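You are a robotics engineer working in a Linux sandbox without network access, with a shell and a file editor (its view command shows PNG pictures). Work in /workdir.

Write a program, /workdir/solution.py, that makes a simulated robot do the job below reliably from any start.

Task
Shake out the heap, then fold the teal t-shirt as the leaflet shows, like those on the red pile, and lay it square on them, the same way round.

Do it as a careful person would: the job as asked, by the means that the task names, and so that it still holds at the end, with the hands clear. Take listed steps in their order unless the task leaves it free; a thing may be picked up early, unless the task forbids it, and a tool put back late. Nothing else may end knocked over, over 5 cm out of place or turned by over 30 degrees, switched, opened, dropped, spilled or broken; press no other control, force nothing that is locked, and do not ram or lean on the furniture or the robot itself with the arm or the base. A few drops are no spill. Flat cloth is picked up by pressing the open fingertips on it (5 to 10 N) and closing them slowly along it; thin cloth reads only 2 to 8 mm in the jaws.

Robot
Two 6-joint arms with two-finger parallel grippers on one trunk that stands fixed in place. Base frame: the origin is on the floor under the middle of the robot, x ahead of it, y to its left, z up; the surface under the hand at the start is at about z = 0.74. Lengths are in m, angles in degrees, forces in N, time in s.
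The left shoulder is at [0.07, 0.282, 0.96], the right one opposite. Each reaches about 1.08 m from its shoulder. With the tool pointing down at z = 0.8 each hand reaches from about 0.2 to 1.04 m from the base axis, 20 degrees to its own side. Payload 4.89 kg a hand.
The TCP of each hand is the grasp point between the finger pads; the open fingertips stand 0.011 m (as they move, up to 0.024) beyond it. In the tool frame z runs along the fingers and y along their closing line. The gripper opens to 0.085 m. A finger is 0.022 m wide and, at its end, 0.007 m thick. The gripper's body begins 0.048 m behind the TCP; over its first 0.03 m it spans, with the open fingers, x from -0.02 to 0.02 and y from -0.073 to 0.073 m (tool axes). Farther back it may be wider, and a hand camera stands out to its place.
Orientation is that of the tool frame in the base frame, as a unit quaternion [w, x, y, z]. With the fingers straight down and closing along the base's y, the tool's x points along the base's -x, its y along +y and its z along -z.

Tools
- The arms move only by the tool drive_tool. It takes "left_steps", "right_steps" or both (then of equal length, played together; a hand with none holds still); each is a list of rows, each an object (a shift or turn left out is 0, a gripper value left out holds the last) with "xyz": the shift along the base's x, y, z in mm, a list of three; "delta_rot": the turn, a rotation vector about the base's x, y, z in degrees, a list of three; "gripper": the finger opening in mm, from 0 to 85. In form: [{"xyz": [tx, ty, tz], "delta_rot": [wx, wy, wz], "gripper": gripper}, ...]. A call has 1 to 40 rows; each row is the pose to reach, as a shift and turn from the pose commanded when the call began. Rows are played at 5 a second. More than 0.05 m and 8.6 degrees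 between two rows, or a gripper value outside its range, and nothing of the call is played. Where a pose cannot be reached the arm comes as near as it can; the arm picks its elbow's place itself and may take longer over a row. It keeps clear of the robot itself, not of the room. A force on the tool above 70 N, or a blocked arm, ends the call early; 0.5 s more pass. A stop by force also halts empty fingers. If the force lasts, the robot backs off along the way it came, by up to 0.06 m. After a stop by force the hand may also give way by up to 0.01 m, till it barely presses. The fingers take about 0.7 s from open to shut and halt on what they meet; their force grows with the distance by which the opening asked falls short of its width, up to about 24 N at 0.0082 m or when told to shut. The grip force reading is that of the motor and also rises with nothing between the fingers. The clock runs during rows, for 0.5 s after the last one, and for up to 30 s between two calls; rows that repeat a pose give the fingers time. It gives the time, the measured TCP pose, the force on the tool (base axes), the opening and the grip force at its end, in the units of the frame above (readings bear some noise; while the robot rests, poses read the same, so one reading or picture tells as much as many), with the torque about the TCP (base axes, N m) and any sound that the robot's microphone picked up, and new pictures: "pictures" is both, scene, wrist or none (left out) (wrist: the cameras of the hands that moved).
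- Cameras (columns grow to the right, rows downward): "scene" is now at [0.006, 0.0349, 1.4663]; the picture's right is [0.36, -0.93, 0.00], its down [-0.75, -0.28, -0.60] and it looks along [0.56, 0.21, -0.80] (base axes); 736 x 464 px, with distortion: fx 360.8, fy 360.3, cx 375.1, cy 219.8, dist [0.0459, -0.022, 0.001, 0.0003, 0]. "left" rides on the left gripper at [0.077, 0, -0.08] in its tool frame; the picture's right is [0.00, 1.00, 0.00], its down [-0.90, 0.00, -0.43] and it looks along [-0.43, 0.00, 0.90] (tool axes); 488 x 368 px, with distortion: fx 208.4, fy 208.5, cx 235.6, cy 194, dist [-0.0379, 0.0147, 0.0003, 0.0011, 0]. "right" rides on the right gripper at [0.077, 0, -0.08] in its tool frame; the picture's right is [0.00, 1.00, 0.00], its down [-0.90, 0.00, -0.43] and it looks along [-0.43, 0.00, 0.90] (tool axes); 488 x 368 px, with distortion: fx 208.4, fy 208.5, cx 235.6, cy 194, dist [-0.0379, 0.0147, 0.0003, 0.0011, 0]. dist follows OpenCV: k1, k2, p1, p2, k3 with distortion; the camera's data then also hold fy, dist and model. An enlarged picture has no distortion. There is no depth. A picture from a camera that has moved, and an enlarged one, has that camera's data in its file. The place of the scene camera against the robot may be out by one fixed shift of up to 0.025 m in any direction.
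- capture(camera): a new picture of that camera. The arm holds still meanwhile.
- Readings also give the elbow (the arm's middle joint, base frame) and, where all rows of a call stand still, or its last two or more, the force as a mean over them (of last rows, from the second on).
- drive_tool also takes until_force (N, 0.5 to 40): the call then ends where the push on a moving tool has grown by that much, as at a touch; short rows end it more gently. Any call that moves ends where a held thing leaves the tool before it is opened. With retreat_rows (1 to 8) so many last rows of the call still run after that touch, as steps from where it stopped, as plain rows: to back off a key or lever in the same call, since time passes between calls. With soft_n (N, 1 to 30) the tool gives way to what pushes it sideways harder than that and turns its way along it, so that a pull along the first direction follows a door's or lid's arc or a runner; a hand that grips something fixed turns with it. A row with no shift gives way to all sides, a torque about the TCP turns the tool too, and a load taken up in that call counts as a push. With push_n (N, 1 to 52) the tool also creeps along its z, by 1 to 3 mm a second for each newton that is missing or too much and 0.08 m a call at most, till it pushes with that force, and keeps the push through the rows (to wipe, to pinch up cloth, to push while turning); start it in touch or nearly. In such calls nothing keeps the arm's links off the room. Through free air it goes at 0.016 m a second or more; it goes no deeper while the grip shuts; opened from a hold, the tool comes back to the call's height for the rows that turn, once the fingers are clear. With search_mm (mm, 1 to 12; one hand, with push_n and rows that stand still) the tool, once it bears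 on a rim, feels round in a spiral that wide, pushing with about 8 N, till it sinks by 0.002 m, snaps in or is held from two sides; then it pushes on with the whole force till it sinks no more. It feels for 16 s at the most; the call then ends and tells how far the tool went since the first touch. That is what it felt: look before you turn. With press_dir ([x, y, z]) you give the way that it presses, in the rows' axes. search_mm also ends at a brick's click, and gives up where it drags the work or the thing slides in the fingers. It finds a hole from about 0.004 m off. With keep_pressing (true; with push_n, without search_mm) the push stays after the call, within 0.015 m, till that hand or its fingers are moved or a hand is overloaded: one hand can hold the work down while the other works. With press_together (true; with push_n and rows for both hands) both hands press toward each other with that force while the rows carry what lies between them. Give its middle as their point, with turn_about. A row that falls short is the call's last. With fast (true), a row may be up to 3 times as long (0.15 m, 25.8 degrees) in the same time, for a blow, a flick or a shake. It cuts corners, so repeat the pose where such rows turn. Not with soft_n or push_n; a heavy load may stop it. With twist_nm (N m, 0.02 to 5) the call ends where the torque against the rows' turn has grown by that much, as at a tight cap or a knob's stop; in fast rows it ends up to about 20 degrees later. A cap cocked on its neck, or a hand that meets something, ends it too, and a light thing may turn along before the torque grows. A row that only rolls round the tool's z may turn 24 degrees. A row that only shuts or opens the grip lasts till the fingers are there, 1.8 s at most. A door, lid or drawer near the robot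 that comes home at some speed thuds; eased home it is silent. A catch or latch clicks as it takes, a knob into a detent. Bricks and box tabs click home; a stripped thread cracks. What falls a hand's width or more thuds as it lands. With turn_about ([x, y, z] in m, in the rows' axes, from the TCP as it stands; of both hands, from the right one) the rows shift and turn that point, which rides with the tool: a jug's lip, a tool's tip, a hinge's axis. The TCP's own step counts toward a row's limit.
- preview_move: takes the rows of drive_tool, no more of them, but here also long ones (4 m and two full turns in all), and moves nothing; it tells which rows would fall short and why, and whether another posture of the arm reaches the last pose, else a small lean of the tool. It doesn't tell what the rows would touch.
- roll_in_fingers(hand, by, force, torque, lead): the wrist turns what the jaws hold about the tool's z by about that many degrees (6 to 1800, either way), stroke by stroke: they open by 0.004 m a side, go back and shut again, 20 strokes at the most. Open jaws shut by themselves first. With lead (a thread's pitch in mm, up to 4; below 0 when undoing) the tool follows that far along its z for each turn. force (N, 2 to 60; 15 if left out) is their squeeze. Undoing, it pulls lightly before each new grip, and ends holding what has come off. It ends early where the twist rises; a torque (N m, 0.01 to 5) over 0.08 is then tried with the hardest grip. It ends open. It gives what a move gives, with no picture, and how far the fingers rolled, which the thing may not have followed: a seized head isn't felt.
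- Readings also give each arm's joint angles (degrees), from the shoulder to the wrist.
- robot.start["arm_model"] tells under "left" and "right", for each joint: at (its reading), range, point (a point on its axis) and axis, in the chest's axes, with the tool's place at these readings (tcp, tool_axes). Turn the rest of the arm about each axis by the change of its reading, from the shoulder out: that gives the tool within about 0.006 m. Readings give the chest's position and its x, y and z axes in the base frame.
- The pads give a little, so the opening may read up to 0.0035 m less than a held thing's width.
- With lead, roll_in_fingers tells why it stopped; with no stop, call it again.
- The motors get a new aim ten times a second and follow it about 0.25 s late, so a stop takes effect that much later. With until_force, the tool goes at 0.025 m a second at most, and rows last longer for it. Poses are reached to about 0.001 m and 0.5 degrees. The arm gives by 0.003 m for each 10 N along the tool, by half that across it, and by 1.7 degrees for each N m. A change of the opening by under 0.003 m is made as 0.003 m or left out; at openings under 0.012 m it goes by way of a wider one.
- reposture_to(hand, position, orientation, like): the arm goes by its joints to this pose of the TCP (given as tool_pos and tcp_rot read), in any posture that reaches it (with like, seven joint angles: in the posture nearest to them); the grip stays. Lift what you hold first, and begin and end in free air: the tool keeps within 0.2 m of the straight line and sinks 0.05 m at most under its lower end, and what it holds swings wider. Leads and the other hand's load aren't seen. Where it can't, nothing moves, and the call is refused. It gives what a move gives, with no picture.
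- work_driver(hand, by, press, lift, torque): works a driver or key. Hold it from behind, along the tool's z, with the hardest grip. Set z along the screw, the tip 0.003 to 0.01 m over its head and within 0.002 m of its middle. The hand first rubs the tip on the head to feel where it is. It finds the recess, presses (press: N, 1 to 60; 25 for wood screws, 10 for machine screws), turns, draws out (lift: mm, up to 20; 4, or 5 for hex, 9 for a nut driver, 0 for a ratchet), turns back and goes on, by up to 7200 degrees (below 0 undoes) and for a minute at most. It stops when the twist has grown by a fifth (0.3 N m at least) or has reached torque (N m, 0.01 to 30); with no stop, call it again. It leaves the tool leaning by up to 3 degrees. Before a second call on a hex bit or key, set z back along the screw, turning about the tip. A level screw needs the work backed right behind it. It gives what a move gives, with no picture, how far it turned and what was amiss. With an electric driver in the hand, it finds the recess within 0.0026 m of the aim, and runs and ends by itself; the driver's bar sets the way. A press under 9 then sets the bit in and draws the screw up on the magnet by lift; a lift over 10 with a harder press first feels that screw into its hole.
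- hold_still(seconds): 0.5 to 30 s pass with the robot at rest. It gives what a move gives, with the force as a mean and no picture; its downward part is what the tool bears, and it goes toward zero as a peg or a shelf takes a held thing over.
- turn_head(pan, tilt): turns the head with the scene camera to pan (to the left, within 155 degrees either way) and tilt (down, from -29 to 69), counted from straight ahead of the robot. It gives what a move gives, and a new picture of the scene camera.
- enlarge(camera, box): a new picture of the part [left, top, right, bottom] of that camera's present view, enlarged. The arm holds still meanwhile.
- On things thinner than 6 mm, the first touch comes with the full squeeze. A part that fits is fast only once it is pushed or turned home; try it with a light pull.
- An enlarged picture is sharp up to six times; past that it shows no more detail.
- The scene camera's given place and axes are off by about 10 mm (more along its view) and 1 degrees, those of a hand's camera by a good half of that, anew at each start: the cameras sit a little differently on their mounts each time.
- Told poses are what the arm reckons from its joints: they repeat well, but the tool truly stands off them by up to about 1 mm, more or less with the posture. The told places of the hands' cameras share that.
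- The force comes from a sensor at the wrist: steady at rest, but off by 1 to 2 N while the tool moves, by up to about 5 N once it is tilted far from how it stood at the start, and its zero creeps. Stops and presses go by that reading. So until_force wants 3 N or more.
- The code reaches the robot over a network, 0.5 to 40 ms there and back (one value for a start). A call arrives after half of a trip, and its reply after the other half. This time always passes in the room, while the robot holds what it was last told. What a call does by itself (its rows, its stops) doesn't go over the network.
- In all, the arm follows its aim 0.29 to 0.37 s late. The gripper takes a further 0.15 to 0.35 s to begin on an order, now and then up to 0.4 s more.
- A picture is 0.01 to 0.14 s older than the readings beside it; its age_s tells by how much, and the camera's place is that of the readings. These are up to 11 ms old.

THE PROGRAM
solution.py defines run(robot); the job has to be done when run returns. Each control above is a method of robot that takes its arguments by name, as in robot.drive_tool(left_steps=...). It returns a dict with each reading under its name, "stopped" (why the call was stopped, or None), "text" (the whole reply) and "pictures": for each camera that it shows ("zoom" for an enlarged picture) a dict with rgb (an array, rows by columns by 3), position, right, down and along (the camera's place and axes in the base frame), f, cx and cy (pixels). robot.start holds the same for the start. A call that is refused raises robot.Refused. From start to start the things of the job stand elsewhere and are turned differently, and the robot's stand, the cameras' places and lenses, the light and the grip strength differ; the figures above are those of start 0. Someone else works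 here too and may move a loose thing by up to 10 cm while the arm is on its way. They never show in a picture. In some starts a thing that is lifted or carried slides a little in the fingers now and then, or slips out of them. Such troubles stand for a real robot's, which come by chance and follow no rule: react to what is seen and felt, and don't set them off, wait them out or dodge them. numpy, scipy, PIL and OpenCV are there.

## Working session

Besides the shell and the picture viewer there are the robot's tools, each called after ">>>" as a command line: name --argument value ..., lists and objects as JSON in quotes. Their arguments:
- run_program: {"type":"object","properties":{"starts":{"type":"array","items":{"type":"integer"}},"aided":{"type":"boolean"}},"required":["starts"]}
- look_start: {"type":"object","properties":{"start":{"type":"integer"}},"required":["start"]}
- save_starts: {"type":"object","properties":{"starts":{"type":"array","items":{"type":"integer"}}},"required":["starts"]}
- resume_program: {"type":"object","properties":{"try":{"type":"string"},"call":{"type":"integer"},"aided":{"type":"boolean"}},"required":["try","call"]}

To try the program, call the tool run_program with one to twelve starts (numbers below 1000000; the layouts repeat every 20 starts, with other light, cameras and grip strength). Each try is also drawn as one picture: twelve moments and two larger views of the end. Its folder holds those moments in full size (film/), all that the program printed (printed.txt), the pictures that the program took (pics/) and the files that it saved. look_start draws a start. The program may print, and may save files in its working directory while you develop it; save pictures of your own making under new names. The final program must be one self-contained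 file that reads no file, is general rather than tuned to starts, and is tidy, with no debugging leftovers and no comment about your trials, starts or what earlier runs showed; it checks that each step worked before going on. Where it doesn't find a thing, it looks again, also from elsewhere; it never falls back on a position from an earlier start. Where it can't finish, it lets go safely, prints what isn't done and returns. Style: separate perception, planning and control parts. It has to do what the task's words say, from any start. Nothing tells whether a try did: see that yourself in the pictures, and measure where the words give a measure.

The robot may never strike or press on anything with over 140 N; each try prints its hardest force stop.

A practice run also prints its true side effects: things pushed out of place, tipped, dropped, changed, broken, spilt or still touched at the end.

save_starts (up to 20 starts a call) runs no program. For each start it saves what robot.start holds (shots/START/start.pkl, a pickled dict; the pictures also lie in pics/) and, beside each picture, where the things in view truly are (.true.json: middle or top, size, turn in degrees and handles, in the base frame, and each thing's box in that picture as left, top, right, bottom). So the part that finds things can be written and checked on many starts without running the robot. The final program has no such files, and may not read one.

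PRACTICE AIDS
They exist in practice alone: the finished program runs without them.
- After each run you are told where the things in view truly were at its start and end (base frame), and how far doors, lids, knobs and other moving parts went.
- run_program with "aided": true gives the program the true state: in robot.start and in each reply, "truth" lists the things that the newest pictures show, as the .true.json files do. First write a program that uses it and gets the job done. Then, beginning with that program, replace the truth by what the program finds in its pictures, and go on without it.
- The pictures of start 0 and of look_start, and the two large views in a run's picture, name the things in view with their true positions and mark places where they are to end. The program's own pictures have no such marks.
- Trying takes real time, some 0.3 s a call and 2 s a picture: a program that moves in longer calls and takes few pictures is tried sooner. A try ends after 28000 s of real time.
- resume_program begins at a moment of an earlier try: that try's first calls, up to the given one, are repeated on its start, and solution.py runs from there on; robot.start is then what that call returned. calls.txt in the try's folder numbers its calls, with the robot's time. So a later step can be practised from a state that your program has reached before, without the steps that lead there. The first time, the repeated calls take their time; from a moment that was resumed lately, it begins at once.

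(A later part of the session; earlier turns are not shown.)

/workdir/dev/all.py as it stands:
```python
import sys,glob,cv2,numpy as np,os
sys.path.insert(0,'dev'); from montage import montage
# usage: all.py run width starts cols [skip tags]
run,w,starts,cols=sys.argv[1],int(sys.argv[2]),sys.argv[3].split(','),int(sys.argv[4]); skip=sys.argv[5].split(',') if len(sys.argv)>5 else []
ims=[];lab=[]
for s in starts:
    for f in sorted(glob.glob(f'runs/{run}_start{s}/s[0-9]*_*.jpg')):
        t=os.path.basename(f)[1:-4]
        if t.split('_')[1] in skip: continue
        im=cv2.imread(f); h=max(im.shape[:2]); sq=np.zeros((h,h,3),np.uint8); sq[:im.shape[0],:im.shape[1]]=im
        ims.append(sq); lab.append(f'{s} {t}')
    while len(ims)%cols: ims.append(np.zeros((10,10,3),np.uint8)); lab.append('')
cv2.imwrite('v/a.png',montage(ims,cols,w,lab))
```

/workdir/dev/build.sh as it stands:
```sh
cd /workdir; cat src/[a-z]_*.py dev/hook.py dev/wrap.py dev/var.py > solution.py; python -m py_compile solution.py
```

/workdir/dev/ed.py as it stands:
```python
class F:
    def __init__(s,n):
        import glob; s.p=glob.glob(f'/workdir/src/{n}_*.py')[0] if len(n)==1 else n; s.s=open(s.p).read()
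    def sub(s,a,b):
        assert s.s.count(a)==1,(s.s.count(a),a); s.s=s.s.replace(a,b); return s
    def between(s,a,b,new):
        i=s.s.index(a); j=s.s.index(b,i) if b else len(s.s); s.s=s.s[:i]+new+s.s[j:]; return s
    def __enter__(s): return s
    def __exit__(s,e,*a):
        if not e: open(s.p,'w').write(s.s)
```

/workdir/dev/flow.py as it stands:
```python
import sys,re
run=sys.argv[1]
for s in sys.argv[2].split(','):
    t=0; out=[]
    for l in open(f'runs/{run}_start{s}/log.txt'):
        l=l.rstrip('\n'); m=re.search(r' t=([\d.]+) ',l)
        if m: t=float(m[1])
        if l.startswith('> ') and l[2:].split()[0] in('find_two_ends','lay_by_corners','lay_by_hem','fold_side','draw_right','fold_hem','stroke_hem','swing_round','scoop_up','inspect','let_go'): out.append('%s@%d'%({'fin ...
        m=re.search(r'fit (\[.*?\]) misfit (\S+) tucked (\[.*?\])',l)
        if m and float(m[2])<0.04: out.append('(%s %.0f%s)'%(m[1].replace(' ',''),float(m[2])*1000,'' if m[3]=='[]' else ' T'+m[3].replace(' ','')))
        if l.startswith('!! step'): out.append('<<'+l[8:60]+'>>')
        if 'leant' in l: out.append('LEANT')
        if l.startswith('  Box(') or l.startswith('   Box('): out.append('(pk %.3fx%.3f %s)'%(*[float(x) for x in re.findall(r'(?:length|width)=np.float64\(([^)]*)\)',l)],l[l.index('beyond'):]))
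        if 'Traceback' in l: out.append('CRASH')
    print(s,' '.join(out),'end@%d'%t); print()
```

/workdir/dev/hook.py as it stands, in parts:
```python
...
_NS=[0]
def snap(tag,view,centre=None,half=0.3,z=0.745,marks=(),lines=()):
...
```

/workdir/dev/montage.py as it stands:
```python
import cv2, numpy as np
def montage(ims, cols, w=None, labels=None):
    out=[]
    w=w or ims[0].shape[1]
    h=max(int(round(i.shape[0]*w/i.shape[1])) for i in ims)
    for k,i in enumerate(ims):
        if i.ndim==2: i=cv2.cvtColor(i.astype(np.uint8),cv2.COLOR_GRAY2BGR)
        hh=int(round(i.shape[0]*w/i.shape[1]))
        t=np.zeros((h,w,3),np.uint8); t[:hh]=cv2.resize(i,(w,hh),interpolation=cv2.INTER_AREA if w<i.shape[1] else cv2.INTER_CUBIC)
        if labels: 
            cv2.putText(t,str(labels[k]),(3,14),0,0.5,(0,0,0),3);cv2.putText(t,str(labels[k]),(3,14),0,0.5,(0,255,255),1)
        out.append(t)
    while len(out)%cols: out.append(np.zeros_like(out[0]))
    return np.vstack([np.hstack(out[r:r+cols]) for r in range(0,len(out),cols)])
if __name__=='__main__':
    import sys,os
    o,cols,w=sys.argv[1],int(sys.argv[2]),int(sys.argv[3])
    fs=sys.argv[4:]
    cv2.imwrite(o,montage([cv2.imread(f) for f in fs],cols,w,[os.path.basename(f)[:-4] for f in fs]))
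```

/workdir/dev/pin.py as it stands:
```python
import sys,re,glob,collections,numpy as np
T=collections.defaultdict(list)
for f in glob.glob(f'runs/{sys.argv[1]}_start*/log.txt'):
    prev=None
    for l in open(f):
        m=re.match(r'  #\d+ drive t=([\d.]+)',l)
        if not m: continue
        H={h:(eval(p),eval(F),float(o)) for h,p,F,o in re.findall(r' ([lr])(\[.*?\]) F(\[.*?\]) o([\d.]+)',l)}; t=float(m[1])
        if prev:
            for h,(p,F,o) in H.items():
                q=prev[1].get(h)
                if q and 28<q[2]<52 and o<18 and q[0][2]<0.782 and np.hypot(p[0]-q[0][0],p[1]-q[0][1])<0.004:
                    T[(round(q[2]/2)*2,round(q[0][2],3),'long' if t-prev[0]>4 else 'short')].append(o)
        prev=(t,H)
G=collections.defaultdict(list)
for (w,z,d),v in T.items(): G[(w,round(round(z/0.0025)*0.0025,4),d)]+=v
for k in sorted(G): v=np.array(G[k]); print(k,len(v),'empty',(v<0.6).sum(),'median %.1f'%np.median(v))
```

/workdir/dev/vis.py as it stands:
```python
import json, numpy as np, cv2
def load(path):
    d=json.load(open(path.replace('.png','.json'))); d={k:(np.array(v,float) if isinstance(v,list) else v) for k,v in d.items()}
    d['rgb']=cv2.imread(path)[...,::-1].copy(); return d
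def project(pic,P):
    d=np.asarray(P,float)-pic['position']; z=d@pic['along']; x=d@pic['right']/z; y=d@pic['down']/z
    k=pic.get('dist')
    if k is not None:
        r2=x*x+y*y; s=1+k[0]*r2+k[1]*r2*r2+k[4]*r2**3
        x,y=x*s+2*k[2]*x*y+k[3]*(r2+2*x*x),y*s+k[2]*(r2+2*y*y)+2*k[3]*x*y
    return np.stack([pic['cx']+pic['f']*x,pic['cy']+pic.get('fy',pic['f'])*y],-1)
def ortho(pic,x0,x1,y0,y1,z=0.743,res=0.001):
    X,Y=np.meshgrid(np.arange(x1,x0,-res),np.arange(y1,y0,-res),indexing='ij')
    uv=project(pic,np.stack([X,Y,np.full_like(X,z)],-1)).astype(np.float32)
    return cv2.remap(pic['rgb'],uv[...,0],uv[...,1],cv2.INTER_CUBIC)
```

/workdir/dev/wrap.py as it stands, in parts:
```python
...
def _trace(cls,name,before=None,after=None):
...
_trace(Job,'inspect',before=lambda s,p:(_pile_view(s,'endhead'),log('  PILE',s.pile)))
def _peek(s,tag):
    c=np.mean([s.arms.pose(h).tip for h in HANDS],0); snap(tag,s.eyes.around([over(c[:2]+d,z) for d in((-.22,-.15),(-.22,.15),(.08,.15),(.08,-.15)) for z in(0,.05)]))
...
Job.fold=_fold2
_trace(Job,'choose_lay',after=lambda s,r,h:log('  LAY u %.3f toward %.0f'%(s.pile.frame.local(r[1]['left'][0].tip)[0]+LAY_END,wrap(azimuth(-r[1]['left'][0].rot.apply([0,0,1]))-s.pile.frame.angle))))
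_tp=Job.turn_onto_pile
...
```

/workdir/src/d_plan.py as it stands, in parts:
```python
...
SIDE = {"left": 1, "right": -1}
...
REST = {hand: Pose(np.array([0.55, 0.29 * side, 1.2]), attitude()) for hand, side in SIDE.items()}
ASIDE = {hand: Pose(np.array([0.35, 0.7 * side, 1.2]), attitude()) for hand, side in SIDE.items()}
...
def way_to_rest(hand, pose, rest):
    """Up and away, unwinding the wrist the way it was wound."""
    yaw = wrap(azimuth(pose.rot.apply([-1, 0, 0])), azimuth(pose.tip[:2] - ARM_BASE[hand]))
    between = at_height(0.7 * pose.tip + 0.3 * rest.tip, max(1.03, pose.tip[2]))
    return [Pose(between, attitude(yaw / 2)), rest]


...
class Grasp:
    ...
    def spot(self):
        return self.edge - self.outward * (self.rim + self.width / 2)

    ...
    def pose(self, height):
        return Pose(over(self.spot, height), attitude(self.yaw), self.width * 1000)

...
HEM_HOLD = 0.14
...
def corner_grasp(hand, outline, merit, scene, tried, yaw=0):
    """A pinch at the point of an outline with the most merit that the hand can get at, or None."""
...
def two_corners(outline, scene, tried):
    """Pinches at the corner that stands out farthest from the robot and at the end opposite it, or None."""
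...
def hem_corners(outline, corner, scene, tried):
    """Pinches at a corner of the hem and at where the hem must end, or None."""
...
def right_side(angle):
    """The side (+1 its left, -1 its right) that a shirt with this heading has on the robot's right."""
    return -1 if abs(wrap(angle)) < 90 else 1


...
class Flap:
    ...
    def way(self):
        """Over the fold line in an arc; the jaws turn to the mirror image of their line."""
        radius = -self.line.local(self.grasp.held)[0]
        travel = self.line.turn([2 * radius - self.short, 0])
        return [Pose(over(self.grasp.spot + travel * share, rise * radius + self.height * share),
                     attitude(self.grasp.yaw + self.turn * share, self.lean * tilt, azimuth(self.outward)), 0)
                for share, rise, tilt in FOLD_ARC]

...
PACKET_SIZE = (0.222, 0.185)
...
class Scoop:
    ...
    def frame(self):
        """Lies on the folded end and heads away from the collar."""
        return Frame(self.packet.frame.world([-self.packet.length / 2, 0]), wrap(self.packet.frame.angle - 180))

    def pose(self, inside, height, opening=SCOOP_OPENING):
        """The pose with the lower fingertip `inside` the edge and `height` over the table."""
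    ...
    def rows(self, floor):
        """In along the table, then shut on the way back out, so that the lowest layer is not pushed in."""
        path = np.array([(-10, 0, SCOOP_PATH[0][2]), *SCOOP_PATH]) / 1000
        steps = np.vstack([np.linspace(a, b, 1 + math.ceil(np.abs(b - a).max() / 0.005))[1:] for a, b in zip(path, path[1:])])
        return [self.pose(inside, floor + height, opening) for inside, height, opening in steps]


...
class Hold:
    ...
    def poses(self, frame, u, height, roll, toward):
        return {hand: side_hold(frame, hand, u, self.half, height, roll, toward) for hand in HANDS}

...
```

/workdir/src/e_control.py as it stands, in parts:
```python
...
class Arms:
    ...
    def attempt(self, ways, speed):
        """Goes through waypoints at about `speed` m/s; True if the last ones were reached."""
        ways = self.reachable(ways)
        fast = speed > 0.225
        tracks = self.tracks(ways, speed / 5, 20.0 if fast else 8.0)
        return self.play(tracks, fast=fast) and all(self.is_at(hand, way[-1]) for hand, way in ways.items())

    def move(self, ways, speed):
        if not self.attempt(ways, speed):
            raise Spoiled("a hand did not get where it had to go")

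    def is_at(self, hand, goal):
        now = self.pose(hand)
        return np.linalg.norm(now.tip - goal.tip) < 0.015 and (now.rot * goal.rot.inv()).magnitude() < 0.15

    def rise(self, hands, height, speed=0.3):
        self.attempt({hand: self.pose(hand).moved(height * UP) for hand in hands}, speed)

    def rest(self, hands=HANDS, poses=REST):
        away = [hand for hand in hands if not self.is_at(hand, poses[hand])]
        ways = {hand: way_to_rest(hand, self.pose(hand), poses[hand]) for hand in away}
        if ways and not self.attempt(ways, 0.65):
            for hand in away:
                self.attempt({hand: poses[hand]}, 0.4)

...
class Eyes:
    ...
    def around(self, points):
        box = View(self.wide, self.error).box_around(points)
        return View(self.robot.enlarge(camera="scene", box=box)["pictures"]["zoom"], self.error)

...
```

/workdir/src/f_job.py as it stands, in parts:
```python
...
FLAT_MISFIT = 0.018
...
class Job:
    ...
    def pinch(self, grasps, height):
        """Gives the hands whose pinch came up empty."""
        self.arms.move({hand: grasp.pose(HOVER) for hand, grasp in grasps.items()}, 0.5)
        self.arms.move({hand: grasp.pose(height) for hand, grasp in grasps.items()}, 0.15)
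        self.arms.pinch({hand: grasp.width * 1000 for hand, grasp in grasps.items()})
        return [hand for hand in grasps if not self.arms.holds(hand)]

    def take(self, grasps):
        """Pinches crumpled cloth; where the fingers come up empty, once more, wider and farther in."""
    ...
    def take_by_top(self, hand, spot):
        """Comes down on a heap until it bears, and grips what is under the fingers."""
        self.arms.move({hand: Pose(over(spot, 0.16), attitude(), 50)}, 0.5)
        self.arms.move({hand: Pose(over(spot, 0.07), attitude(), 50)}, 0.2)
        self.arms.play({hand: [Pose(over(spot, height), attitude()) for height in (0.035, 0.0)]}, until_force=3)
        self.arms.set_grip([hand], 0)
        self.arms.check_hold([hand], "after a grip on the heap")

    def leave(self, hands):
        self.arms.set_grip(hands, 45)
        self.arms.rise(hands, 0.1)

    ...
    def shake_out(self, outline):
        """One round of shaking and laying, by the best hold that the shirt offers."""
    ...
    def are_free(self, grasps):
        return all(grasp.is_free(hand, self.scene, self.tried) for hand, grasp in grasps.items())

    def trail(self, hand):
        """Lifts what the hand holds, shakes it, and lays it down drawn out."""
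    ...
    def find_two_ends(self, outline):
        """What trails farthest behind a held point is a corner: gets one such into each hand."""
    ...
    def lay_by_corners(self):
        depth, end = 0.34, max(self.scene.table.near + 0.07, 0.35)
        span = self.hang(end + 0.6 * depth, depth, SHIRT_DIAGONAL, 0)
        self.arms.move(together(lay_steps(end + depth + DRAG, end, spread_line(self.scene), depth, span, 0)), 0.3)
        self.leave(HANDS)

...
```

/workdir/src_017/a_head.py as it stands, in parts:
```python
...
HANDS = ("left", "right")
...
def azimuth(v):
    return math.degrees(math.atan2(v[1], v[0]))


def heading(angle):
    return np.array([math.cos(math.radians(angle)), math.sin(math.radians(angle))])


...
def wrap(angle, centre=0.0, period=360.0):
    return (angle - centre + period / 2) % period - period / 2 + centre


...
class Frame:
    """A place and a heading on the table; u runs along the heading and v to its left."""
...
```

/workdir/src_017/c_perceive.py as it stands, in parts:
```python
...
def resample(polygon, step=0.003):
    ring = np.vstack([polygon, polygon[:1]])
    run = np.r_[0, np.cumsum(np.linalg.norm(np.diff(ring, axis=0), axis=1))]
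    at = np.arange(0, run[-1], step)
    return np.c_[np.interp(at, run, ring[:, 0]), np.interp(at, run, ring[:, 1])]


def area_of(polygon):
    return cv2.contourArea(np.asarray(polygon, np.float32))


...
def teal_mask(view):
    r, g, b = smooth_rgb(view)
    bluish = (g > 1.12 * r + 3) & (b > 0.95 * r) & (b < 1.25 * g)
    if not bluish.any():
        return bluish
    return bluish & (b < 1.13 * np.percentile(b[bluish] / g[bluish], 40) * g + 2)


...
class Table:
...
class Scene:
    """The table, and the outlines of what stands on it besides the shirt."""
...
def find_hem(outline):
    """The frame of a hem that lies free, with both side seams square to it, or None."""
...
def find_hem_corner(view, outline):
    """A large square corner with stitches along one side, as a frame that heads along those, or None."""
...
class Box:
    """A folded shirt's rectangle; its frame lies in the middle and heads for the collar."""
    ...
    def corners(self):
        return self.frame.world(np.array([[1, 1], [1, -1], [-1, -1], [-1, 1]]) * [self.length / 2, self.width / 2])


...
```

View /workdir/v/a.png

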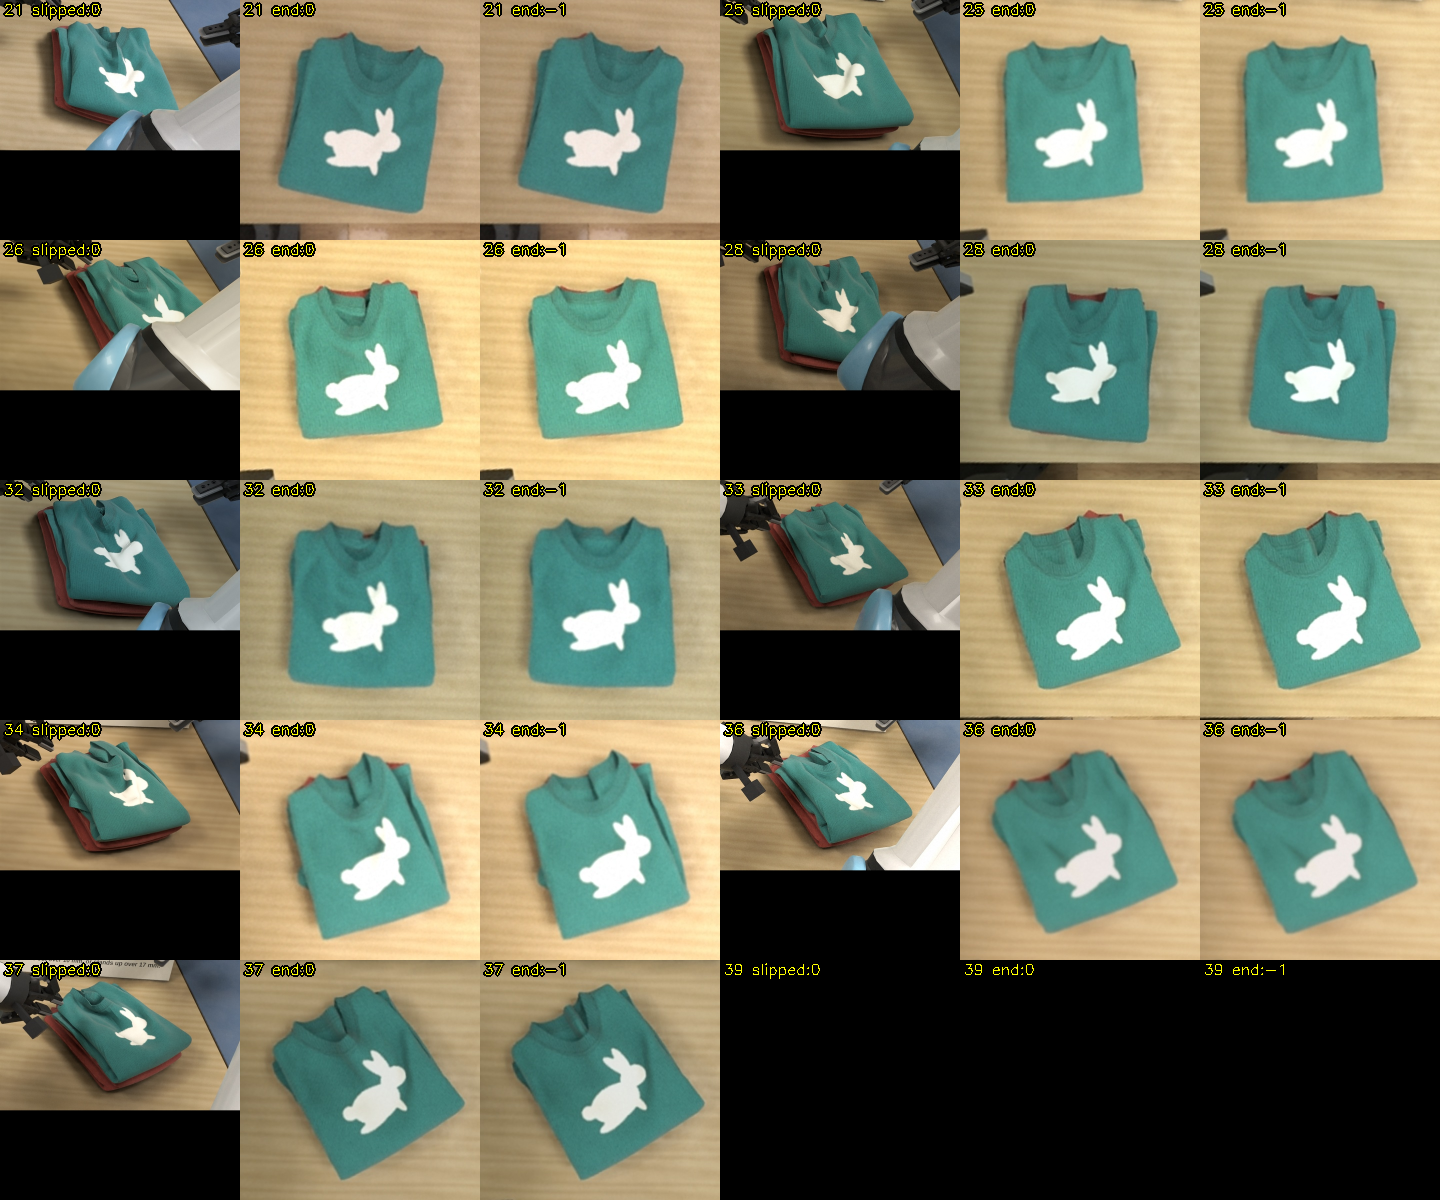

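```bash
cd /workdir; cp -r src src_019; PYTHONPATH=dev python - <<'E'
from ed import F
with F('c') as f:
    f.sub('''    return wrap(max((angle + 90 * k for k in range(4)), key=scallop))



''','''    return wrap(max((angle + 90 * k for k in range(4)), key=scallop))


''')
with F('d') as f:
    f.sub('''def hem_grasps(hem, apart):''','''def sleeve_ends(outline, angle, scene, tried):
    """Pinches at the two sides of the chest of a roughly spread shirt with this heading, or None."""
    along = outline @ heading(angle)
    below = along < along.max() - 0.2
    grasps = {hand: corner_grasp(hand, outline, side * outline[:, 1] - below, scene, tried) for hand, side in SIDE.items()}
    return grasps if all(grasps.values()) and grasps["left"].spot[1] - grasps["right"].spot[1] > 0.2 else None


def hem_grasps(hem, apart):''')
    f.sub('SCOOP_PATH = [(26, 0, 48), (26, 22, 48), (18, 24, 30), (15, 24, 12), (15, 24, 6)]\n','SCOOP_INSIDE = (-0.005, -0.001, 0.003, 0.006)\n')
    f.between('    def rows(self, floor):','@dataclass\nclass Hold','''    def way_in(self, floor):
        return [self.pose(inside, floor) for inside in SCOOP_INSIDE]


''')
with F('e') as f:
    f.between('    def rest(self','    def set_grip','''    def rest(self, hands=HANDS, poses=REST):
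        """Both hands at once; if they block each other, the one that has crossed over goes first."""
        away = [hand for hand in hands if not self.is_at(hand, poses[hand])]
        if not away or self.attempt({hand: way_to_rest(hand, self.pose(hand), poses[hand]) for hand in away}, 0.65):
            return
        order = sorted(hands, key=lambda hand: SIDE[hand] * self.pose(hand).tip[1])
        for hand in order[1:]:
            self.attempt({hand: ASIDE[hand]}, 0.4)
        for hand in order:
            self.attempt({hand: poses[hand]}, 0.4)

''')
with F('f') as f:
    f.sub('''        self.hem_lays = 0     # lays by the whole hem in a row
''','''        self.lays = []        # by which holds it was laid since it was last folded
''')
    f.sub('''        flat = shirt.misfit < FLAT_MISFIT and (right_side(shirt.frame.angle) not in shirt.tucked or self.hem_lays >= 2)
''','''        sleeve_will_do = right_side(shirt.frame.angle) not in shirt.tucked or self.lays[-2:] == ["hem", "hem"]
        flat = shirt.misfit < FLAT_MISFIT and sleeve_will_do
''')
    f.sub('''(packet.length, packet.width), PACKET_SIZE)) < (0.028, 0.02)).all()''','''(packet.length, packet.width), PACKET_SIZE) - (0.01, 0)) < (0.03, 0.02)).all()''')
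    f.sub('empty = self.pinch(grasps, 0.01)','empty = self.pinch(grasps, 0.005)')
    f.sub('for hand in empty}, 0.015)','for hand in empty}, 0.002)')
    f.sub('''            self.arms.rest([hand for hand in HANDS if hand not in holding])
''','''            self.arms.rest([hand for hand in HANDS if hand not in holding], ASIDE)
''')
    f.sub('''            self.arms.rise(low, 0.1, 0.2)
        self.arms.rest()
''','''            self.arms.rise(low, 0.1, 0.2)
            self.arms.rest(low)
        self.arms.rest()
''')
    f.between('    def shake_out','    def are_free','''    def shake_out(self, outline):
        """One round of shaking and laying, by the best hold that the shirt offers.

        Hung by its sleeves, the shirt frees its hem; hung by its hem, it can be laid flat on its front.
        """
        self.folds = 0
        hem, corner = find_hem(outline), find_hem_corner(self.view, outline)
        spread = area_of(outline) > 0.055
        hem_is_creased = self.lays[-1:] == ["hem corners"] or self.lays[-2:] == ["hem", "hem"]
        if spread and hem_is_creased and (grasps := sleeve_ends(outline, self.heading, self.scene, self.tried)):
            self.take(grasps)
            self.lay_by_corners()
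        elif hem and abs(wrap(hem.angle, 0, 180)) < 50 and self.are_free(grasps := hem_grasps(hem, HEM_HOLD)):
            self.lay_by_hem(grasps, "hem")
        elif spread and corner and (grasps := hem_corners(outline, corner, self.scene, self.tried)):
            self.lay_by_hem(grasps, "hem corners")
        elif spread and (grasps := two_corners(outline, self.scene, self.tried)):
            self.take(grasps)
            self.lay_by_corners()
        else:
            self.find_two_ends(outline)
            self.lay_by_corners()

''')
    f.sub('''        self.take_by_top(hand, centre)
        self.trail(hand)
        held = self.arms.pose(hand).tip
        self.leave([hand])
''','''        if hand == "right":
            self.arms.rest(["left"], ASIDE)
        self.take_by_top(hand, centre)
        self.trail(hand)
        held = self.arms.pose(hand).tip
        self.leave([hand])
        self.arms.rest([hand])
''')
    f.sub('''        self.leave(HANDS)

    def lay_by_hem(self, grasps):''','''        self.leave(HANDS)
        self.lays.append("corners")

    def lay_by_hem(self, grasps, hold):''')
    f.sub('''np.array([onward, 0])) for hand in HANDS}, 0.15)
''','''np.array([onward, 0])) for hand in HANDS}, 0.15)
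        self.heading = azimuth([-onward, 0])
        self.lays.append(hold)
''')
    f.sub('''        self.folds += 1
        self.arms.move({hand: flap.way()''','''        self.folds, self.lays = self.folds + 1, []
        self.arms.move({hand: flap.way()''')
    f.sub('scoop.rows(height)','scoop.way_in(height)')
    f.sub('packet.width - 0.014','packet.width - 0.02')
E
python - <<'E'
s=open('dev/wrap.py').read()
s=s.replace("_trace(Job,'choose_lay',","_trace(Job,'choose_lay',before=lambda s,h:_hanging(s),")
s=s.replace("def _peek(s,tag):","""def _hanging(s):
    c=np.mean([s.arms.pose(h).tip for h in HANDS],0); v=s.eyes.around([c+(0,d,z) for d in(-.2,.2) for z in(.1,-.3)]); snap('hanging',v)
    import pickle; pickle.dump((v.picture,s.eyes.error,[s.arms.pose(h).tip for h in HANDS]),open(f'hang{_NS[0]}.pkl','wb'))
def _peek(s,tag):""")
open('dev/wrap.py','w').write(s)
s=open('dev/flow.py').read()
s=s.replace("        m=re.search(r'fit","        if l.startswith('> lay_by_hem hem corners'): out[-1]=out[-1].replace('HEM','HEMC')\n        m=re.search(r'fit")
open('dev/flow.py','w').write(s)
E
cat > dev/var.py <<'E'
COMMON=dict(ONCE=False,cap=400)
BACK=(-.005,0,.005,.01,.014,.018,.018,.014,.01,.006,.006)
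VAR={k:dict(SCOOP_INSIDE=BACK) for k in(0,2,9,11,18)}
E
sh dev/build.sh; python dev/dry.py 2>&1 | grep -v leant | tail -30
```

```text
case 0.204 0.17263925265707358 Frame(origin=array([0.3277371 , 0.17263925]), angle=0) gap 0.052
done 186.6999999999999 0
case 0.204 0.17263925265707358 Frame(origin=array([0.697     , 0.17263925]), angle=180) gap 0.052
done 183.2999999999999 0
case 0.28 0.19408940065762942 Frame(origin=array([0.773    , 0.1940894]), angle=180) gap 0.163
done 182.29999999999995 0
case 0.2 0.05 Frame(origin=array([0.285, 0.05 ]), angle=0) gap 0.122
done 179.79999999999995 0
case 0.3 0.11399557862888396 Frame(origin=array([0.793     , 0.11399558]), angle=180) gap 0.176
done 183.29999999999993 0
case 0.2 0.1290013255751819 Frame(origin=array([0.30382895, 0.12900133]), angle=0) gap 0.119
done 187.09999999999994 0
case 0.2 0.05 Frame(origin=array([0.285, 0.05 ]), angle=0) gap 0.138
done 179.59999999999997 0
case 0.2 0.19123987510580143 Frame(origin=array([0.74021053, 0.19123988]), angle=180) gap 0.087
done 183.89999999999992 0
```

```bash
cd /workdir; cat > dev/t10.py <<'E'
import sys,glob; sys.path.insert(0,'dev')
exec(''.join(open(f).read() for f in sorted(glob.glob('src/[a-e]_*.py'))))
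from montage import montage
sc=Scene(Table(.2,.9,.6),np.zeros((0,2)),resample(Box(Frame(np.array([.4,-.4]),0),.22,.18).corners())); ims=[]
for f in('60/s07','67/s07','67/s12','71/s09','71/s13','71/s23'):
    a,b=f.split('/'); im=cv2.imread(glob.glob(f'runs/019_start{a}/{b}_*.jpg')[0])
    class V: rgb=im[...,::-1].copy()
    c=max(cv2.findContours(teal_mask(V).astype(np.uint8),0,1)[0],key=len)[:,0]; C=np.array([.52,.1]); res=.66/480
    o=resample(C+.33-c[:,::-1]*res); g=sleeve_ends(o,180,sc,[]); px=lambda p:tuple(int(v) for v in ((C+.33-p)/res)[::-1])
    for k in (g or {}).values(): cv2.line(im,px(k.edge),px(k.held),(0,0,255),2)
    ims.append(im)
cv2.imwrite('v/a.png',montage(ims,6,300,['']*6))
E
python dev/t10.py
```

```text
(no output)
```

View /workdir/v/a.png

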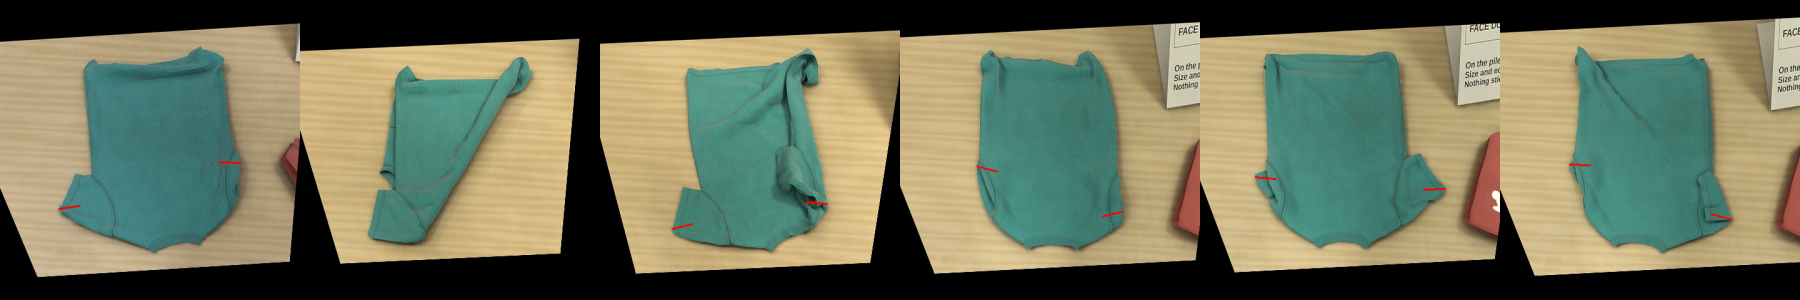

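```bash
cd /workdir; sed -i 's/below = along < along.max() - 0.2$/below = along < along.max() - 0.13/' src/d_plan.py; grep -n 'below = ' src/d_plan.py; sh dev/build.sh
```

```text
167:    below = along < along.max() - 0.13
```

>>> run_program --starts '[100,102,104,107,109,111,115,118,120,127,131,138]' --aided true

```text
start 100: the program ran to its end; ended at 305 s after 185 calls; force stops 0; side effects: none; picture: runs/020_start100/film.png
truly, at the start (base frame, m): teal t-shirt middle [0.455, 0.301, 0.772], its own corners (two of the hem, then the upper outer ends) [[0.534, 0.305, 0.741], [0.462, 0.296, 0.741], [0.406, 0.399, 0.741], [0.51, 0.224, 0.741]], the middle of its top edge [0.371, 0.323, 0.745], 20% lying open; folded red t-shirt middle [0.479, -0.232, 0.771], turned -60.0 degrees; folded red t-shirt middle [0.485, -0.228, 0.75], turned -63.0 degrees; t-shirt leaflet middle [0.818, -0.356, 0.873], turned -94.0 degrees
truly, at the end (base frame, m): teal t-shirt middle [0.458, -0.238, 0.796], its own corners (two of the hem, then the upper outer ends) [[0.5, -0.141, 0.791], [0.572, -0.239, 0.788], [0.45, -0.205, 0.797], [0.503, -0.283, 0.789]], the middle of its top edge [0.562, -0.216, 0.791], 26% lying open

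start 102: the program ran to its end; ended at 400 s after 229 calls; force stops 0; side effects: shirt is still touched; picture: runs/020_start102/film.png
truly, at the start (base frame, m): teal t-shirt middle [0.411, 0.269, 0.772], its own corners (two of the hem, then the upper outer ends) [[0.332, 0.265, 0.741], [0.404, 0.274, 0.741], [0.46, 0.171, 0.741], [0.356, 0.346, 0.741]], the middle of its top edge [0.495, 0.247, 0.745], 20% lying open; t-shirt leaflet middle [0.726, -0.397, 0.873], turned -93.0 degrees; folded red t-shirt middle [0.378, -0.339, 0.771], turned -79.0 degrees; folded red t-shirt middle [0.388, -0.327, 0.75], turned -82.0 degrees
truly, at the end (base frame, m): teal t-shirt middle [0.488, 0.059, 0.747], its own corners (two of the hem, then the upper outer ends) [[0.305, -0.093, 0.764], [0.304, 0.185, 0.762], [0.533, 0.234, 0.749], [0.54, -0.118, 0.742]], the middle of its top edge [0.694, 0.062, 0.744], 80% lying open; folded red t-shirt middle [0.388, -0.327, 0.75], turned -82.0 degrees; folded red t-shirt middle [0.378, -0.339, 0.771], turned -79.0 degrees

start 104: the program ran to its end; ended at 403 s after 237 calls; force stops 0; side effects: shirt is still touched; picture: runs/020_start104/film.png
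truly, at the start (base frame, m): teal t-shirt middle [0.461, 0.319, 0.772], its own corners (two of the hem, then the upper outer ends) [[0.382, 0.315, 0.741], [0.454, 0.324, 0.741], [0.51, 0.221, 0.741], [0.406, 0.396, 0.741]], the middle of its top edge [0.545, 0.297, 0.745], 20% lying open; t-shirt leaflet middle [0.812, -0.312, 0.873], turned -87.0 degrees; folded red t-shirt middle [0.452, -0.239, 0.771], turned -59.0 degrees; folded red t-shirt middle [0.457, -0.234, 0.75], turned -62.0 degrees
truly, at the end (base frame, m): teal t-shirt middle [0.505, 0.171, 1.03], its own corners (two of the hem, then the upper outer ends) [[0.51, 0.326, 1.238], [0.517, 0.025, 1.237], [0.529, 0.015, 0.884], [0.505, 0.337, 0.907]], the middle of its top edge [0.503, 0.177, 0.836], 13% lying open

start 107: the program ran to its end; ended at 334 s after 202 calls; force stops 0; side effects: none; picture: runs/020_start107/film.png
truly, at the start (base frame, m): teal t-shirt middle [0.505, 0.151, 0.772], its own corners (two of the hem, then the upper outer ends) [[0.584, 0.155, 0.741], [0.512, 0.146, 0.741], [0.456, 0.249, 0.741], [0.56, 0.074, 0.741]], the middle of its top edge [0.421, 0.173, 0.745], 20% lying open; folded red t-shirt middle [0.479, -0.402, 0.771], turned -113.0 degrees; folded red t-shirt middle [0.488, -0.397, 0.75], turned -116.0 degrees; t-shirt leaflet middle [0.761, -0.515, 0.873], turned -93.0 degrees
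truly, at the end (base frame, m): teal t-shirt middle [0.463, -0.397, 0.793], its own corners (two of the hem, then the upper outer ends) [[0.574, -0.374, 0.788], [0.526, -0.466, 0.794], [0.496, -0.365, 0.793], [0.458, -0.444, 0.793]], the middle of its top edge [0.566, -0.444, 0.783], 30% lying open

start 109: the program ran to its end; ended at 272 s after 164 calls; force stops 0; side effects: none; picture: runs/020_start109/film.png
truly, at the start (base frame, m): teal t-shirt middle [0.455, 0.201, 0.772], its own corners (two of the hem, then the upper outer ends) [[0.534, 0.205, 0.741], [0.462, 0.196, 0.741], [0.406, 0.299, 0.741], [0.51, 0.124, 0.741]], the middle of its top edge [0.371, 0.223, 0.745], 20% lying open; t-shirt leaflet middle [0.756, -0.419, 0.873], turned -74.0 degrees; folded red t-shirt middle [0.43, -0.471, 0.771], turned -117.0 degrees; folded red t-shirt middle [0.439, -0.467, 0.75], turned -120.0 degrees
truly, at the end (base frame, m): teal t-shirt middle [0.416, -0.463, 0.793], its own corners (two of the hem, then the upper outer ends) [[0.529, -0.455, 0.794], [0.469, -0.55, 0.792], [0.46, -0.445, 0.791], [0.416, -0.52, 0.791]], the middle of its top edge [0.509, -0.514, 0.783], 29% lying open

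start 111: the program ran to its end; ended at 279 s after 174 calls; force stops 0; side effects: none; picture: runs/020_start111/film.png
truly, at the start (base frame, m): teal t-shirt middle [0.411, 0.319, 0.772], its own corners (two of the hem, then the upper outer ends) [[0.332, 0.315, 0.741], [0.404, 0.324, 0.741], [0.46, 0.221, 0.741], [0.356, 0.396, 0.741]], the middle of its top edge [0.495, 0.297, 0.745], 20% lying open; folded red t-shirt middle [0.409, -0.237, 0.771], turned -108.0 degrees; t-shirt leaflet middle [0.731, -0.302, 0.873], turned -81.0 degrees; folded red t-shirt middle [0.419, -0.235, 0.75], turned -110.0 degrees
truly, at the end (base frame, m): teal t-shirt middle [0.398, -0.237, 0.794], its own corners (two of the hem, then the upper outer ends) [[0.495, -0.194, 0.789], [0.458, -0.29, 0.791], [0.426, -0.204, 0.794], [0.41, -0.285, 0.792]], the middle of its top edge [0.509, -0.266, 0.784], 30% lying open; t-shirt leaflet middle [0.731, -0.302, 0.873], turned -81.0 degrees

start 115: the program ran to its end; ended at 401 s after 229 calls; force stops 0; side effects: shirt is still touched; picture: runs/020_start115/film.png
truly, at the start (base frame, m): teal t-shirt middle [0.405, 0.301, 0.772], its own corners (two of the hem, then the upper outer ends) [[0.484, 0.305, 0.741], [0.412, 0.296, 0.741], [0.356, 0.399, 0.741], [0.46, 0.224, 0.741]], the middle of its top edge [0.321, 0.323, 0.745], 20% lying open; t-shirt leaflet middle [0.749, -0.272, 0.873], turned -88.0 degrees; folded red t-shirt middle [0.411, -0.362, 0.771], turned -99.0 degrees; folded red t-shirt middle [0.421, -0.365, 0.75], turned -102.0 degrees
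truly, at the end (base frame, m): teal t-shirt middle [0.445, -0.083, 1.069], its own corners (two of the hem, then the upper outer ends) [[0.472, -0.135, 1.005], [0.371, -0.056, 0.845], [0.456, -0.092, 0.864], [0.453, -0.099, 1.316]], the middle of its top edge [0.513, -0.09, 1.097], 12% lying open; t-shirt leaflet middle [0.749, -0.272, 0.873], turned -88.0 degrees

start 118: the program ran to its end; ended at 246 s after 151 calls; force stops 0; side effects: none; picture: runs/020_start118/film.png
truly, at the start (base frame, m): teal t-shirt middle [0.405, 0.251, 0.772], its own corners (two of the hem, then the upper outer ends) [[0.484, 0.255, 0.741], [0.412, 0.246, 0.741], [0.356, 0.349, 0.741], [0.46, 0.174, 0.741]], the middle of its top edge [0.321, 0.273, 0.745], 20% lying open; t-shirt leaflet middle [0.783, -0.376, 0.873], turned -89.0 degrees; folded red t-shirt middle [0.365, -0.373, 0.771], turned -106.0 degrees; folded red t-shirt middle [0.374, -0.372, 0.75], turned -109.0 degrees
truly, at the end (base frame, m): teal t-shirt middle [0.353, -0.361, 0.796], its own corners (two of the hem, then the upper outer ends) [[0.45, -0.348, 0.793], [0.423, -0.438, 0.792], [0.369, -0.36, 0.796], [0.337, -0.398, 0.787]], the middle of its top edge [0.448, -0.397, 0.783], 28% lying open

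start 120: the program ran to its end; ended at 401 s after 235 calls; force stops 0; side effects: shirt is still touched; picture: runs/020_start120/film.png
truly, at the start (base frame, m): teal t-shirt middle [0.455, 0.301, 0.772], its own corners (two of the hem, then the upper outer ends) [[0.534, 0.305, 0.741], [0.462, 0.296, 0.741], [0.406, 0.399, 0.741], [0.51, 0.224, 0.741]], the middle of its top edge [0.371, 0.323, 0.745], 20% lying open; folded red t-shirt middle [0.479, -0.232, 0.771], turned -60.0 degrees; folded red t-shirt middle [0.485, -0.228, 0.75], turned -63.0 degrees; t-shirt leaflet middle [0.818, -0.356, 0.873], turned -94.0 degrees
truly, at the end (base frame, m): teal t-shirt middle [0.551, 0.175, 1.039], its own corners (two of the hem, then the upper outer ends) [[0.497, 0.326, 0.835], [0.567, 0.041, 0.811], [0.5, 0.019, 1.116], [0.527, 0.3, 1.137]], the middle of its top edge [0.572, 0.174, 1.182], 14% lying open

start 127: the program ran to its end; ended at 307 s after 189 calls; force stops 0; side effects: none; picture: runs/020_start127/film.png
truly, at the start (base frame, m): teal t-shirt middle [0.505, 0.151, 0.772], its own corners (two of the hem, then the upper outer ends) [[0.584, 0.155, 0.741], [0.512, 0.146, 0.741], [0.456, 0.249, 0.741], [0.56, 0.074, 0.741]], the middle of its top edge [0.421, 0.173, 0.745], 20% lying open; t-shirt leaflet middle [0.761, -0.515, 0.873], turned -93.0 degrees; folded red t-shirt middle [0.479, -0.402, 0.771], turned -113.0 degrees; folded red t-shirt middle [0.488, -0.397, 0.75], turned -116.0 degrees
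truly, at the end (base frame, m): teal t-shirt middle [0.464, -0.399, 0.794], its own corners (two of the hem, then the upper outer ends) [[0.561, -0.365, 0.793], [0.507, -0.48, 0.792], [0.497, -0.382, 0.791], [0.477, -0.461, 0.793]], the middle of its top edge [0.562, -0.441, 0.783], 30% lying open

start 131: the program ran to its end; ended at 405 s after 228 calls; force stops 0; side effects: shirt is still touched; picture: runs/020_start131/film.png
truly, at the start (base frame, m): teal t-shirt middle [0.411, 0.319, 0.772], its own corners (two of the hem, then the upper outer ends) [[0.332, 0.315, 0.741], [0.404, 0.324, 0.741], [0.46, 0.221, 0.741], [0.356, 0.396, 0.741]], the middle of its top edge [0.495, 0.297, 0.745], 20% lying open; t-shirt leaflet middle [0.731, -0.302, 0.873], turned -81.0 degrees; folded red t-shirt middle [0.409, -0.237, 0.771], turned -108.0 degrees; folded red t-shirt middle [0.419, -0.235, 0.75], turned -110.0 degrees
truly, at the end (base frame, m): teal t-shirt middle [0.424, 0.203, 0.748], its own corners (two of the hem, then the upper outer ends) [[0.614, 0.084, 0.741], [0.578, 0.304, 0.741], [0.386, 0.348, 0.763], [0.366, -0.006, 0.743]], the middle of its top edge [0.438, 0.225, 0.748], 60% lying open; folded red t-shirt middle [0.419, -0.235, 0.75], turned -110.0 degrees; folded red t-shirt middle [0.409, -0.237, 0.771], turned -108.0 degrees; t-shirt leaflet middle [0.731, -0.302, 0.873], turned -81.0 degrees

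start 138: the program ran to its end; ended at 329 s after 198 calls; force stops 0; side effects: none; picture: runs/020_start138/film.png
truly, at the start (base frame, m): teal t-shirt middle [0.405, 0.251, 0.772], its own corners (two of the hem, then the upper outer ends) [[0.484, 0.255, 0.741], [0.412, 0.246, 0.741], [0.356, 0.349, 0.741], [0.46, 0.174, 0.741]], the middle of its top edge [0.321, 0.273, 0.745], 20% lying open; t-shirt leaflet middle [0.783, -0.376, 0.873], turned -89.0 degrees; folded red t-shirt middle [0.365, -0.373, 0.771], turned -106.0 degrees; folded red t-shirt middle [0.374, -0.372, 0.75], turned -109.0 degrees
truly, at the end (base frame, m): teal t-shirt middle [0.354, -0.364, 0.795], its own corners (two of the hem, then the upper outer ends) [[0.453, -0.348, 0.792], [0.411, -0.472, 0.784], [0.383, -0.34, 0.794], [0.368, -0.415, 0.796]], the middle of its top edge [0.446, -0.4, 0.783], 29% lying open
truly, parts that move: door lever turns from 0 (shut) to 40 (open) degrees: -0 at the start, -0 to -0 on the way, -0 at the end
```

```bash
cd /workdir; python dev/flow.py 020 102,104,115,120,131,100,107,109,111,118,127,138; python dev/pin.py 020
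```

```text
102 ENDS@12 corn@57 corn@82 HEM@99 ([] 12 T[-1]) fold_side@131 ([1] 12) fold_side@151 ([1,-1] 14) fold_hem@172 stroke_hem@189 (pk 0.249x0.191 beyond 0.006 crease 0.037 True) stroke_hem@196 (pk 0.247x0.193 beyond 0.004 crease 0.019 True) stroke_hem@205 (pk 0.245x0.193 beyond 0.005 crease 0.008 True) swing_round@213 (pk 0.250x0.192 beyond 0.008 crease 0.036 False) ENDS@223 corn@271 HEMC@288 corn@325 HEM@342 ([] 23 T[1,-1]) HEM@372 end@400

104 ENDS@11 corn@54 corn@79 HEM@97 ([] 14 T[-1]) fold_side@126 ([1] 8 T[-1]) fold_side@147 draw_right@147 ([1] 11) fold_side@157 ([1,-1] 9) fold_hem@178 stroke_hem@197 (pk 0.226x0.191 beyond 0.005 crease 0.005 True) swing_round@203 (pk 0.228x0.192 beyond 0.007 crease 0.005 True) (pk 0.228x0.192 beyond 0.007 crease 0.005 True) scoop_up@220 inspect@281 <<the shirt did not lie square on the pile>> let_go@281 ENDS@284 corn@337 corn@364 HEM@384 end@402

115 ENDS@10 corn@56 ENDS@74 corn@125 corn@150 HEM@169 ([] 25) HEM@200 ([] 19 T[-1]) corn@242 HEM@258 ([] 22) HEM@288 ([] 16 T[1,-1]) fold_side@315 ([-1] 12 T[1]) fold_side@335 draw_right@335 ([-1] 16) fold_side@344 ([-1,1] 29) ENDS@365 end@400

120 ENDS@12 corn@57 HEM@74 ([] 16 T[1]) HEM@105 ([] 16 T[1]) fold_side@135 ([1] 16) fold_side@157 draw_right@157 ([1] 15) fold_side@165 ([1,-1] 18) fold_hem@188 stroke_hem@210 (pk 0.241x0.182 beyond 0.007 crease 0.003 True) swing_round@217 (pk 0.244x0.183 beyond 0.007 crease 0.021 True) stroke_hem@228 (pk 0.237x0.185 beyond 0.005 crease 0.000 True) swing_round@236 (pk 0.238x0.185 beyond 0.005 crease 0.000 True) (pk 0.238x0.185 beyond 0.005 crease 0.000 True) scoop_up@251 inspect@346 <<the shirt did not lie square on the pile>> let_go@346 ENDS@347 <<a hand did not get where it had to go>> let_go@384 corn@395 end@401

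131 ENDS@12 corn@63 corn@87 HEM@104 ([] 12 T[-1]) fold_side@136 ([1] 32 T[-1]) HEMC@159 ENDS@191 corn@240 corn@266 HEMC@282 corn@321 HEMC@337 corn@378 HEMC@394 end@404

100 ENDS@11 corn@53 HEM@70 ([] 10 T[-1]) fold_side@96 ([1] 9 T[-1]) fold_side@117 draw_right@117 ([1] 13) fold_side@127 ([1,-1] 10) fold_hem@144 stroke_hem@167 (pk 0.241x0.187 beyond 0.008 crease 0.026 True) stroke_hem@174 (pk 0.237x0.189 beyond 0.006 crease 0.016 True) stroke_hem@182 (pk 0.212x0.189 beyond 0.006 crease 0.000 True) swing_round@189 (pk 0.244x0.185 beyond 0.007 crease 0.016 True) (pk 0.245x0.185 beyond 0.007 crease 0.016 True) scoop_up@207 LEANT inspect@304 end@304

107 ENDS@10 corn@55 HEMC@71 corn@109 corn@134 HEM@152 ([] 13 T[-1]) fold_side@179 ([1] 10 T[-1]) fold_side@199 draw_right@199 ([1] 11) fold_side@209 ([1,-1] 14) fold_hem@231 stroke_hem@247 (pk 0.245x0.195 beyond 0.004 crease 0.006 True) swing_round@254 (pk 0.246x0.196 beyond 0.003 crease 0.008 True) (pk 0.246x0.196 beyond 0.003 crease 0.007 True) scoop_up@270 inspect@333 end@333

109 ENDS@11 corn@54 HEM@70 ([] 13) fold_side@100 ([1] 10) fold_side@120 ([1,-1] 9) fold_hem@144 stroke_hem@168 (pk 0.239x0.188 beyond 0.004 crease 0.000 True) swing_round@175 (pk 0.244x0.186 beyond 0.004 crease 0.016 True) stroke_hem@184 (pk 0.237x0.187 beyond 0.008 crease 0.000 True) swing_round@192 (pk 0.240x0.188 beyond 0.006 crease 0.002 True) (pk 0.241x0.188 beyond 0.006 crease 0.002 True) scoop_up@207 inspect@272 end@272

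111 ENDS@10 corn@58 corn@82 HEM@100 ([] 14 T[-1]) fold_side@132 ([1] 13 T[-1]) fold_side@149 draw_right@149 ([1] 16) fold_side@158 ([1,-1] 13) fold_hem@180 stroke_hem@192 (pk 0.248x0.195 beyond 0.004 crease 0.034 True) stroke_hem@199 (pk 0.247x0.195 beyond 0.005 crease 0.002 True) swing_round@208 (pk 0.251x0.193 beyond 0.005 crease 0.036 True) stroke_hem@220 (pk 0.251x0.193 beyond 0.005 crease 0.022 True) (pk 0.251x0.193 beyond 0.006 crease 0.023 True) scoop_up@233 inspect@279 end@279

118 ENDS@13 corn@57 HEM@74 ([] 15 T[-1]) fold_side@103 ([1] 15) fold_side@125 ([1,-1] 13) fold_hem@146 stroke_hem@160 (pk 0.232x0.193 beyond 0.011 crease 0.000 True) swing_round@166 (pk 0.238x0.192 beyond 0.009 crease 0.004 True) (pk 0.238x0.192 beyond 0.009 crease 0.005 True) scoop_up@183 inspect@246 end@246

127 ENDS@12 corn@56 HEMC@73 corn@107 HEM@124 ([] 15 T[-1]) fold_side@155 ([1] 12 T[-1]) fold_side@176 draw_right@176 ([1] 15) fold_side@186 ([1,-1] 10) fold_hem@207 stroke_hem@224 (pk 0.255x0.185 beyond 0.008 crease 0.051 True) stroke_hem@231 (pk 0.249x0.189 beyond 0.008 crease 0.001 True) swing_round@238 (pk 0.254x0.192 beyond 0.006 crease 0.044 True) stroke_hem@248 (pk 0.253x0.193 beyond 0.006 crease 0.035 True) (pk 0.254x0.193 beyond 0.006 crease 0.034 True) scoop_up@262 inspect@306 end@306

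138 ENDS@13 corn@60 corn@88 HEM@103 ([] 15) fold_side@133 ([1] 13) fold_side@154 ([1,-1] 12) fold_hem@174 stroke_hem@191 (pk 0.239x0.194 beyond 0.005 crease 0.002 True) swing_round@197 (pk 0.245x0.194 beyond 0.004 crease 0.012 True) (pk 0.245x0.194 beyond 0.004 crease 0.012 True) stroke_hem@215 (pk 0.239x0.190 beyond 0.009 crease 0.002 True) swing_round@223 (pk 0.241x0.193 beyond 0.007 crease 0.018 True) stroke_hem@232 (pk 0.235x0.193 beyond 0.011 crease 0.000 True) swing_round@239 (pk 0.239x0.193 beyond 0.007 crease 0.005 True) scoop_up@249 inspect@329 end@329

(30, 0.7675, 'long') 10 empty 0 median 3.9
(30, 0.7675, 'short') 5 empty 0 median 3.6
(30, 0.77, 'long') 73 empty 0 median 4.0
(30, 0.77, 'short') 14 empty 0 median 3.6
(30, 0.7725, 'long') 1 empty 0 median 4.1
(30, 0.7725, 'short') 6 empty 0 median 3.2
(36, 0.7675, 'long') 5 empty 0 median 4.1
(36, 0.7675, 'short') 7 empty 0 median 3.7
(36, 0.77, 'long') 34 empty 0 median 3.7
(36, 0.77, 'short') 34 empty 0 median 3.2
(42, 0.775, 'short') 12 empty 0 median 5.4
(42, 0.7775, 'short') 6 empty 0 median 4.9
(50, 0.765, 'long') 2 empty 0 median 4.5
(50, 0.77, 'long') 1 empty 0 median 4.0
(50, 0.7725, 'short') 1 empty 0 median 8.0
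(50, 0.7775, 'short') 3 empty 0 median 11.1
(50, 0.78, 'short') 5 empty 0 median 11.1
```

```bash
cd /workdir; python dev/all.py 020 150 102,104,115,120,131 13 pile,held,laid,slipped,endhead,twist
```

```text
(no output)
```

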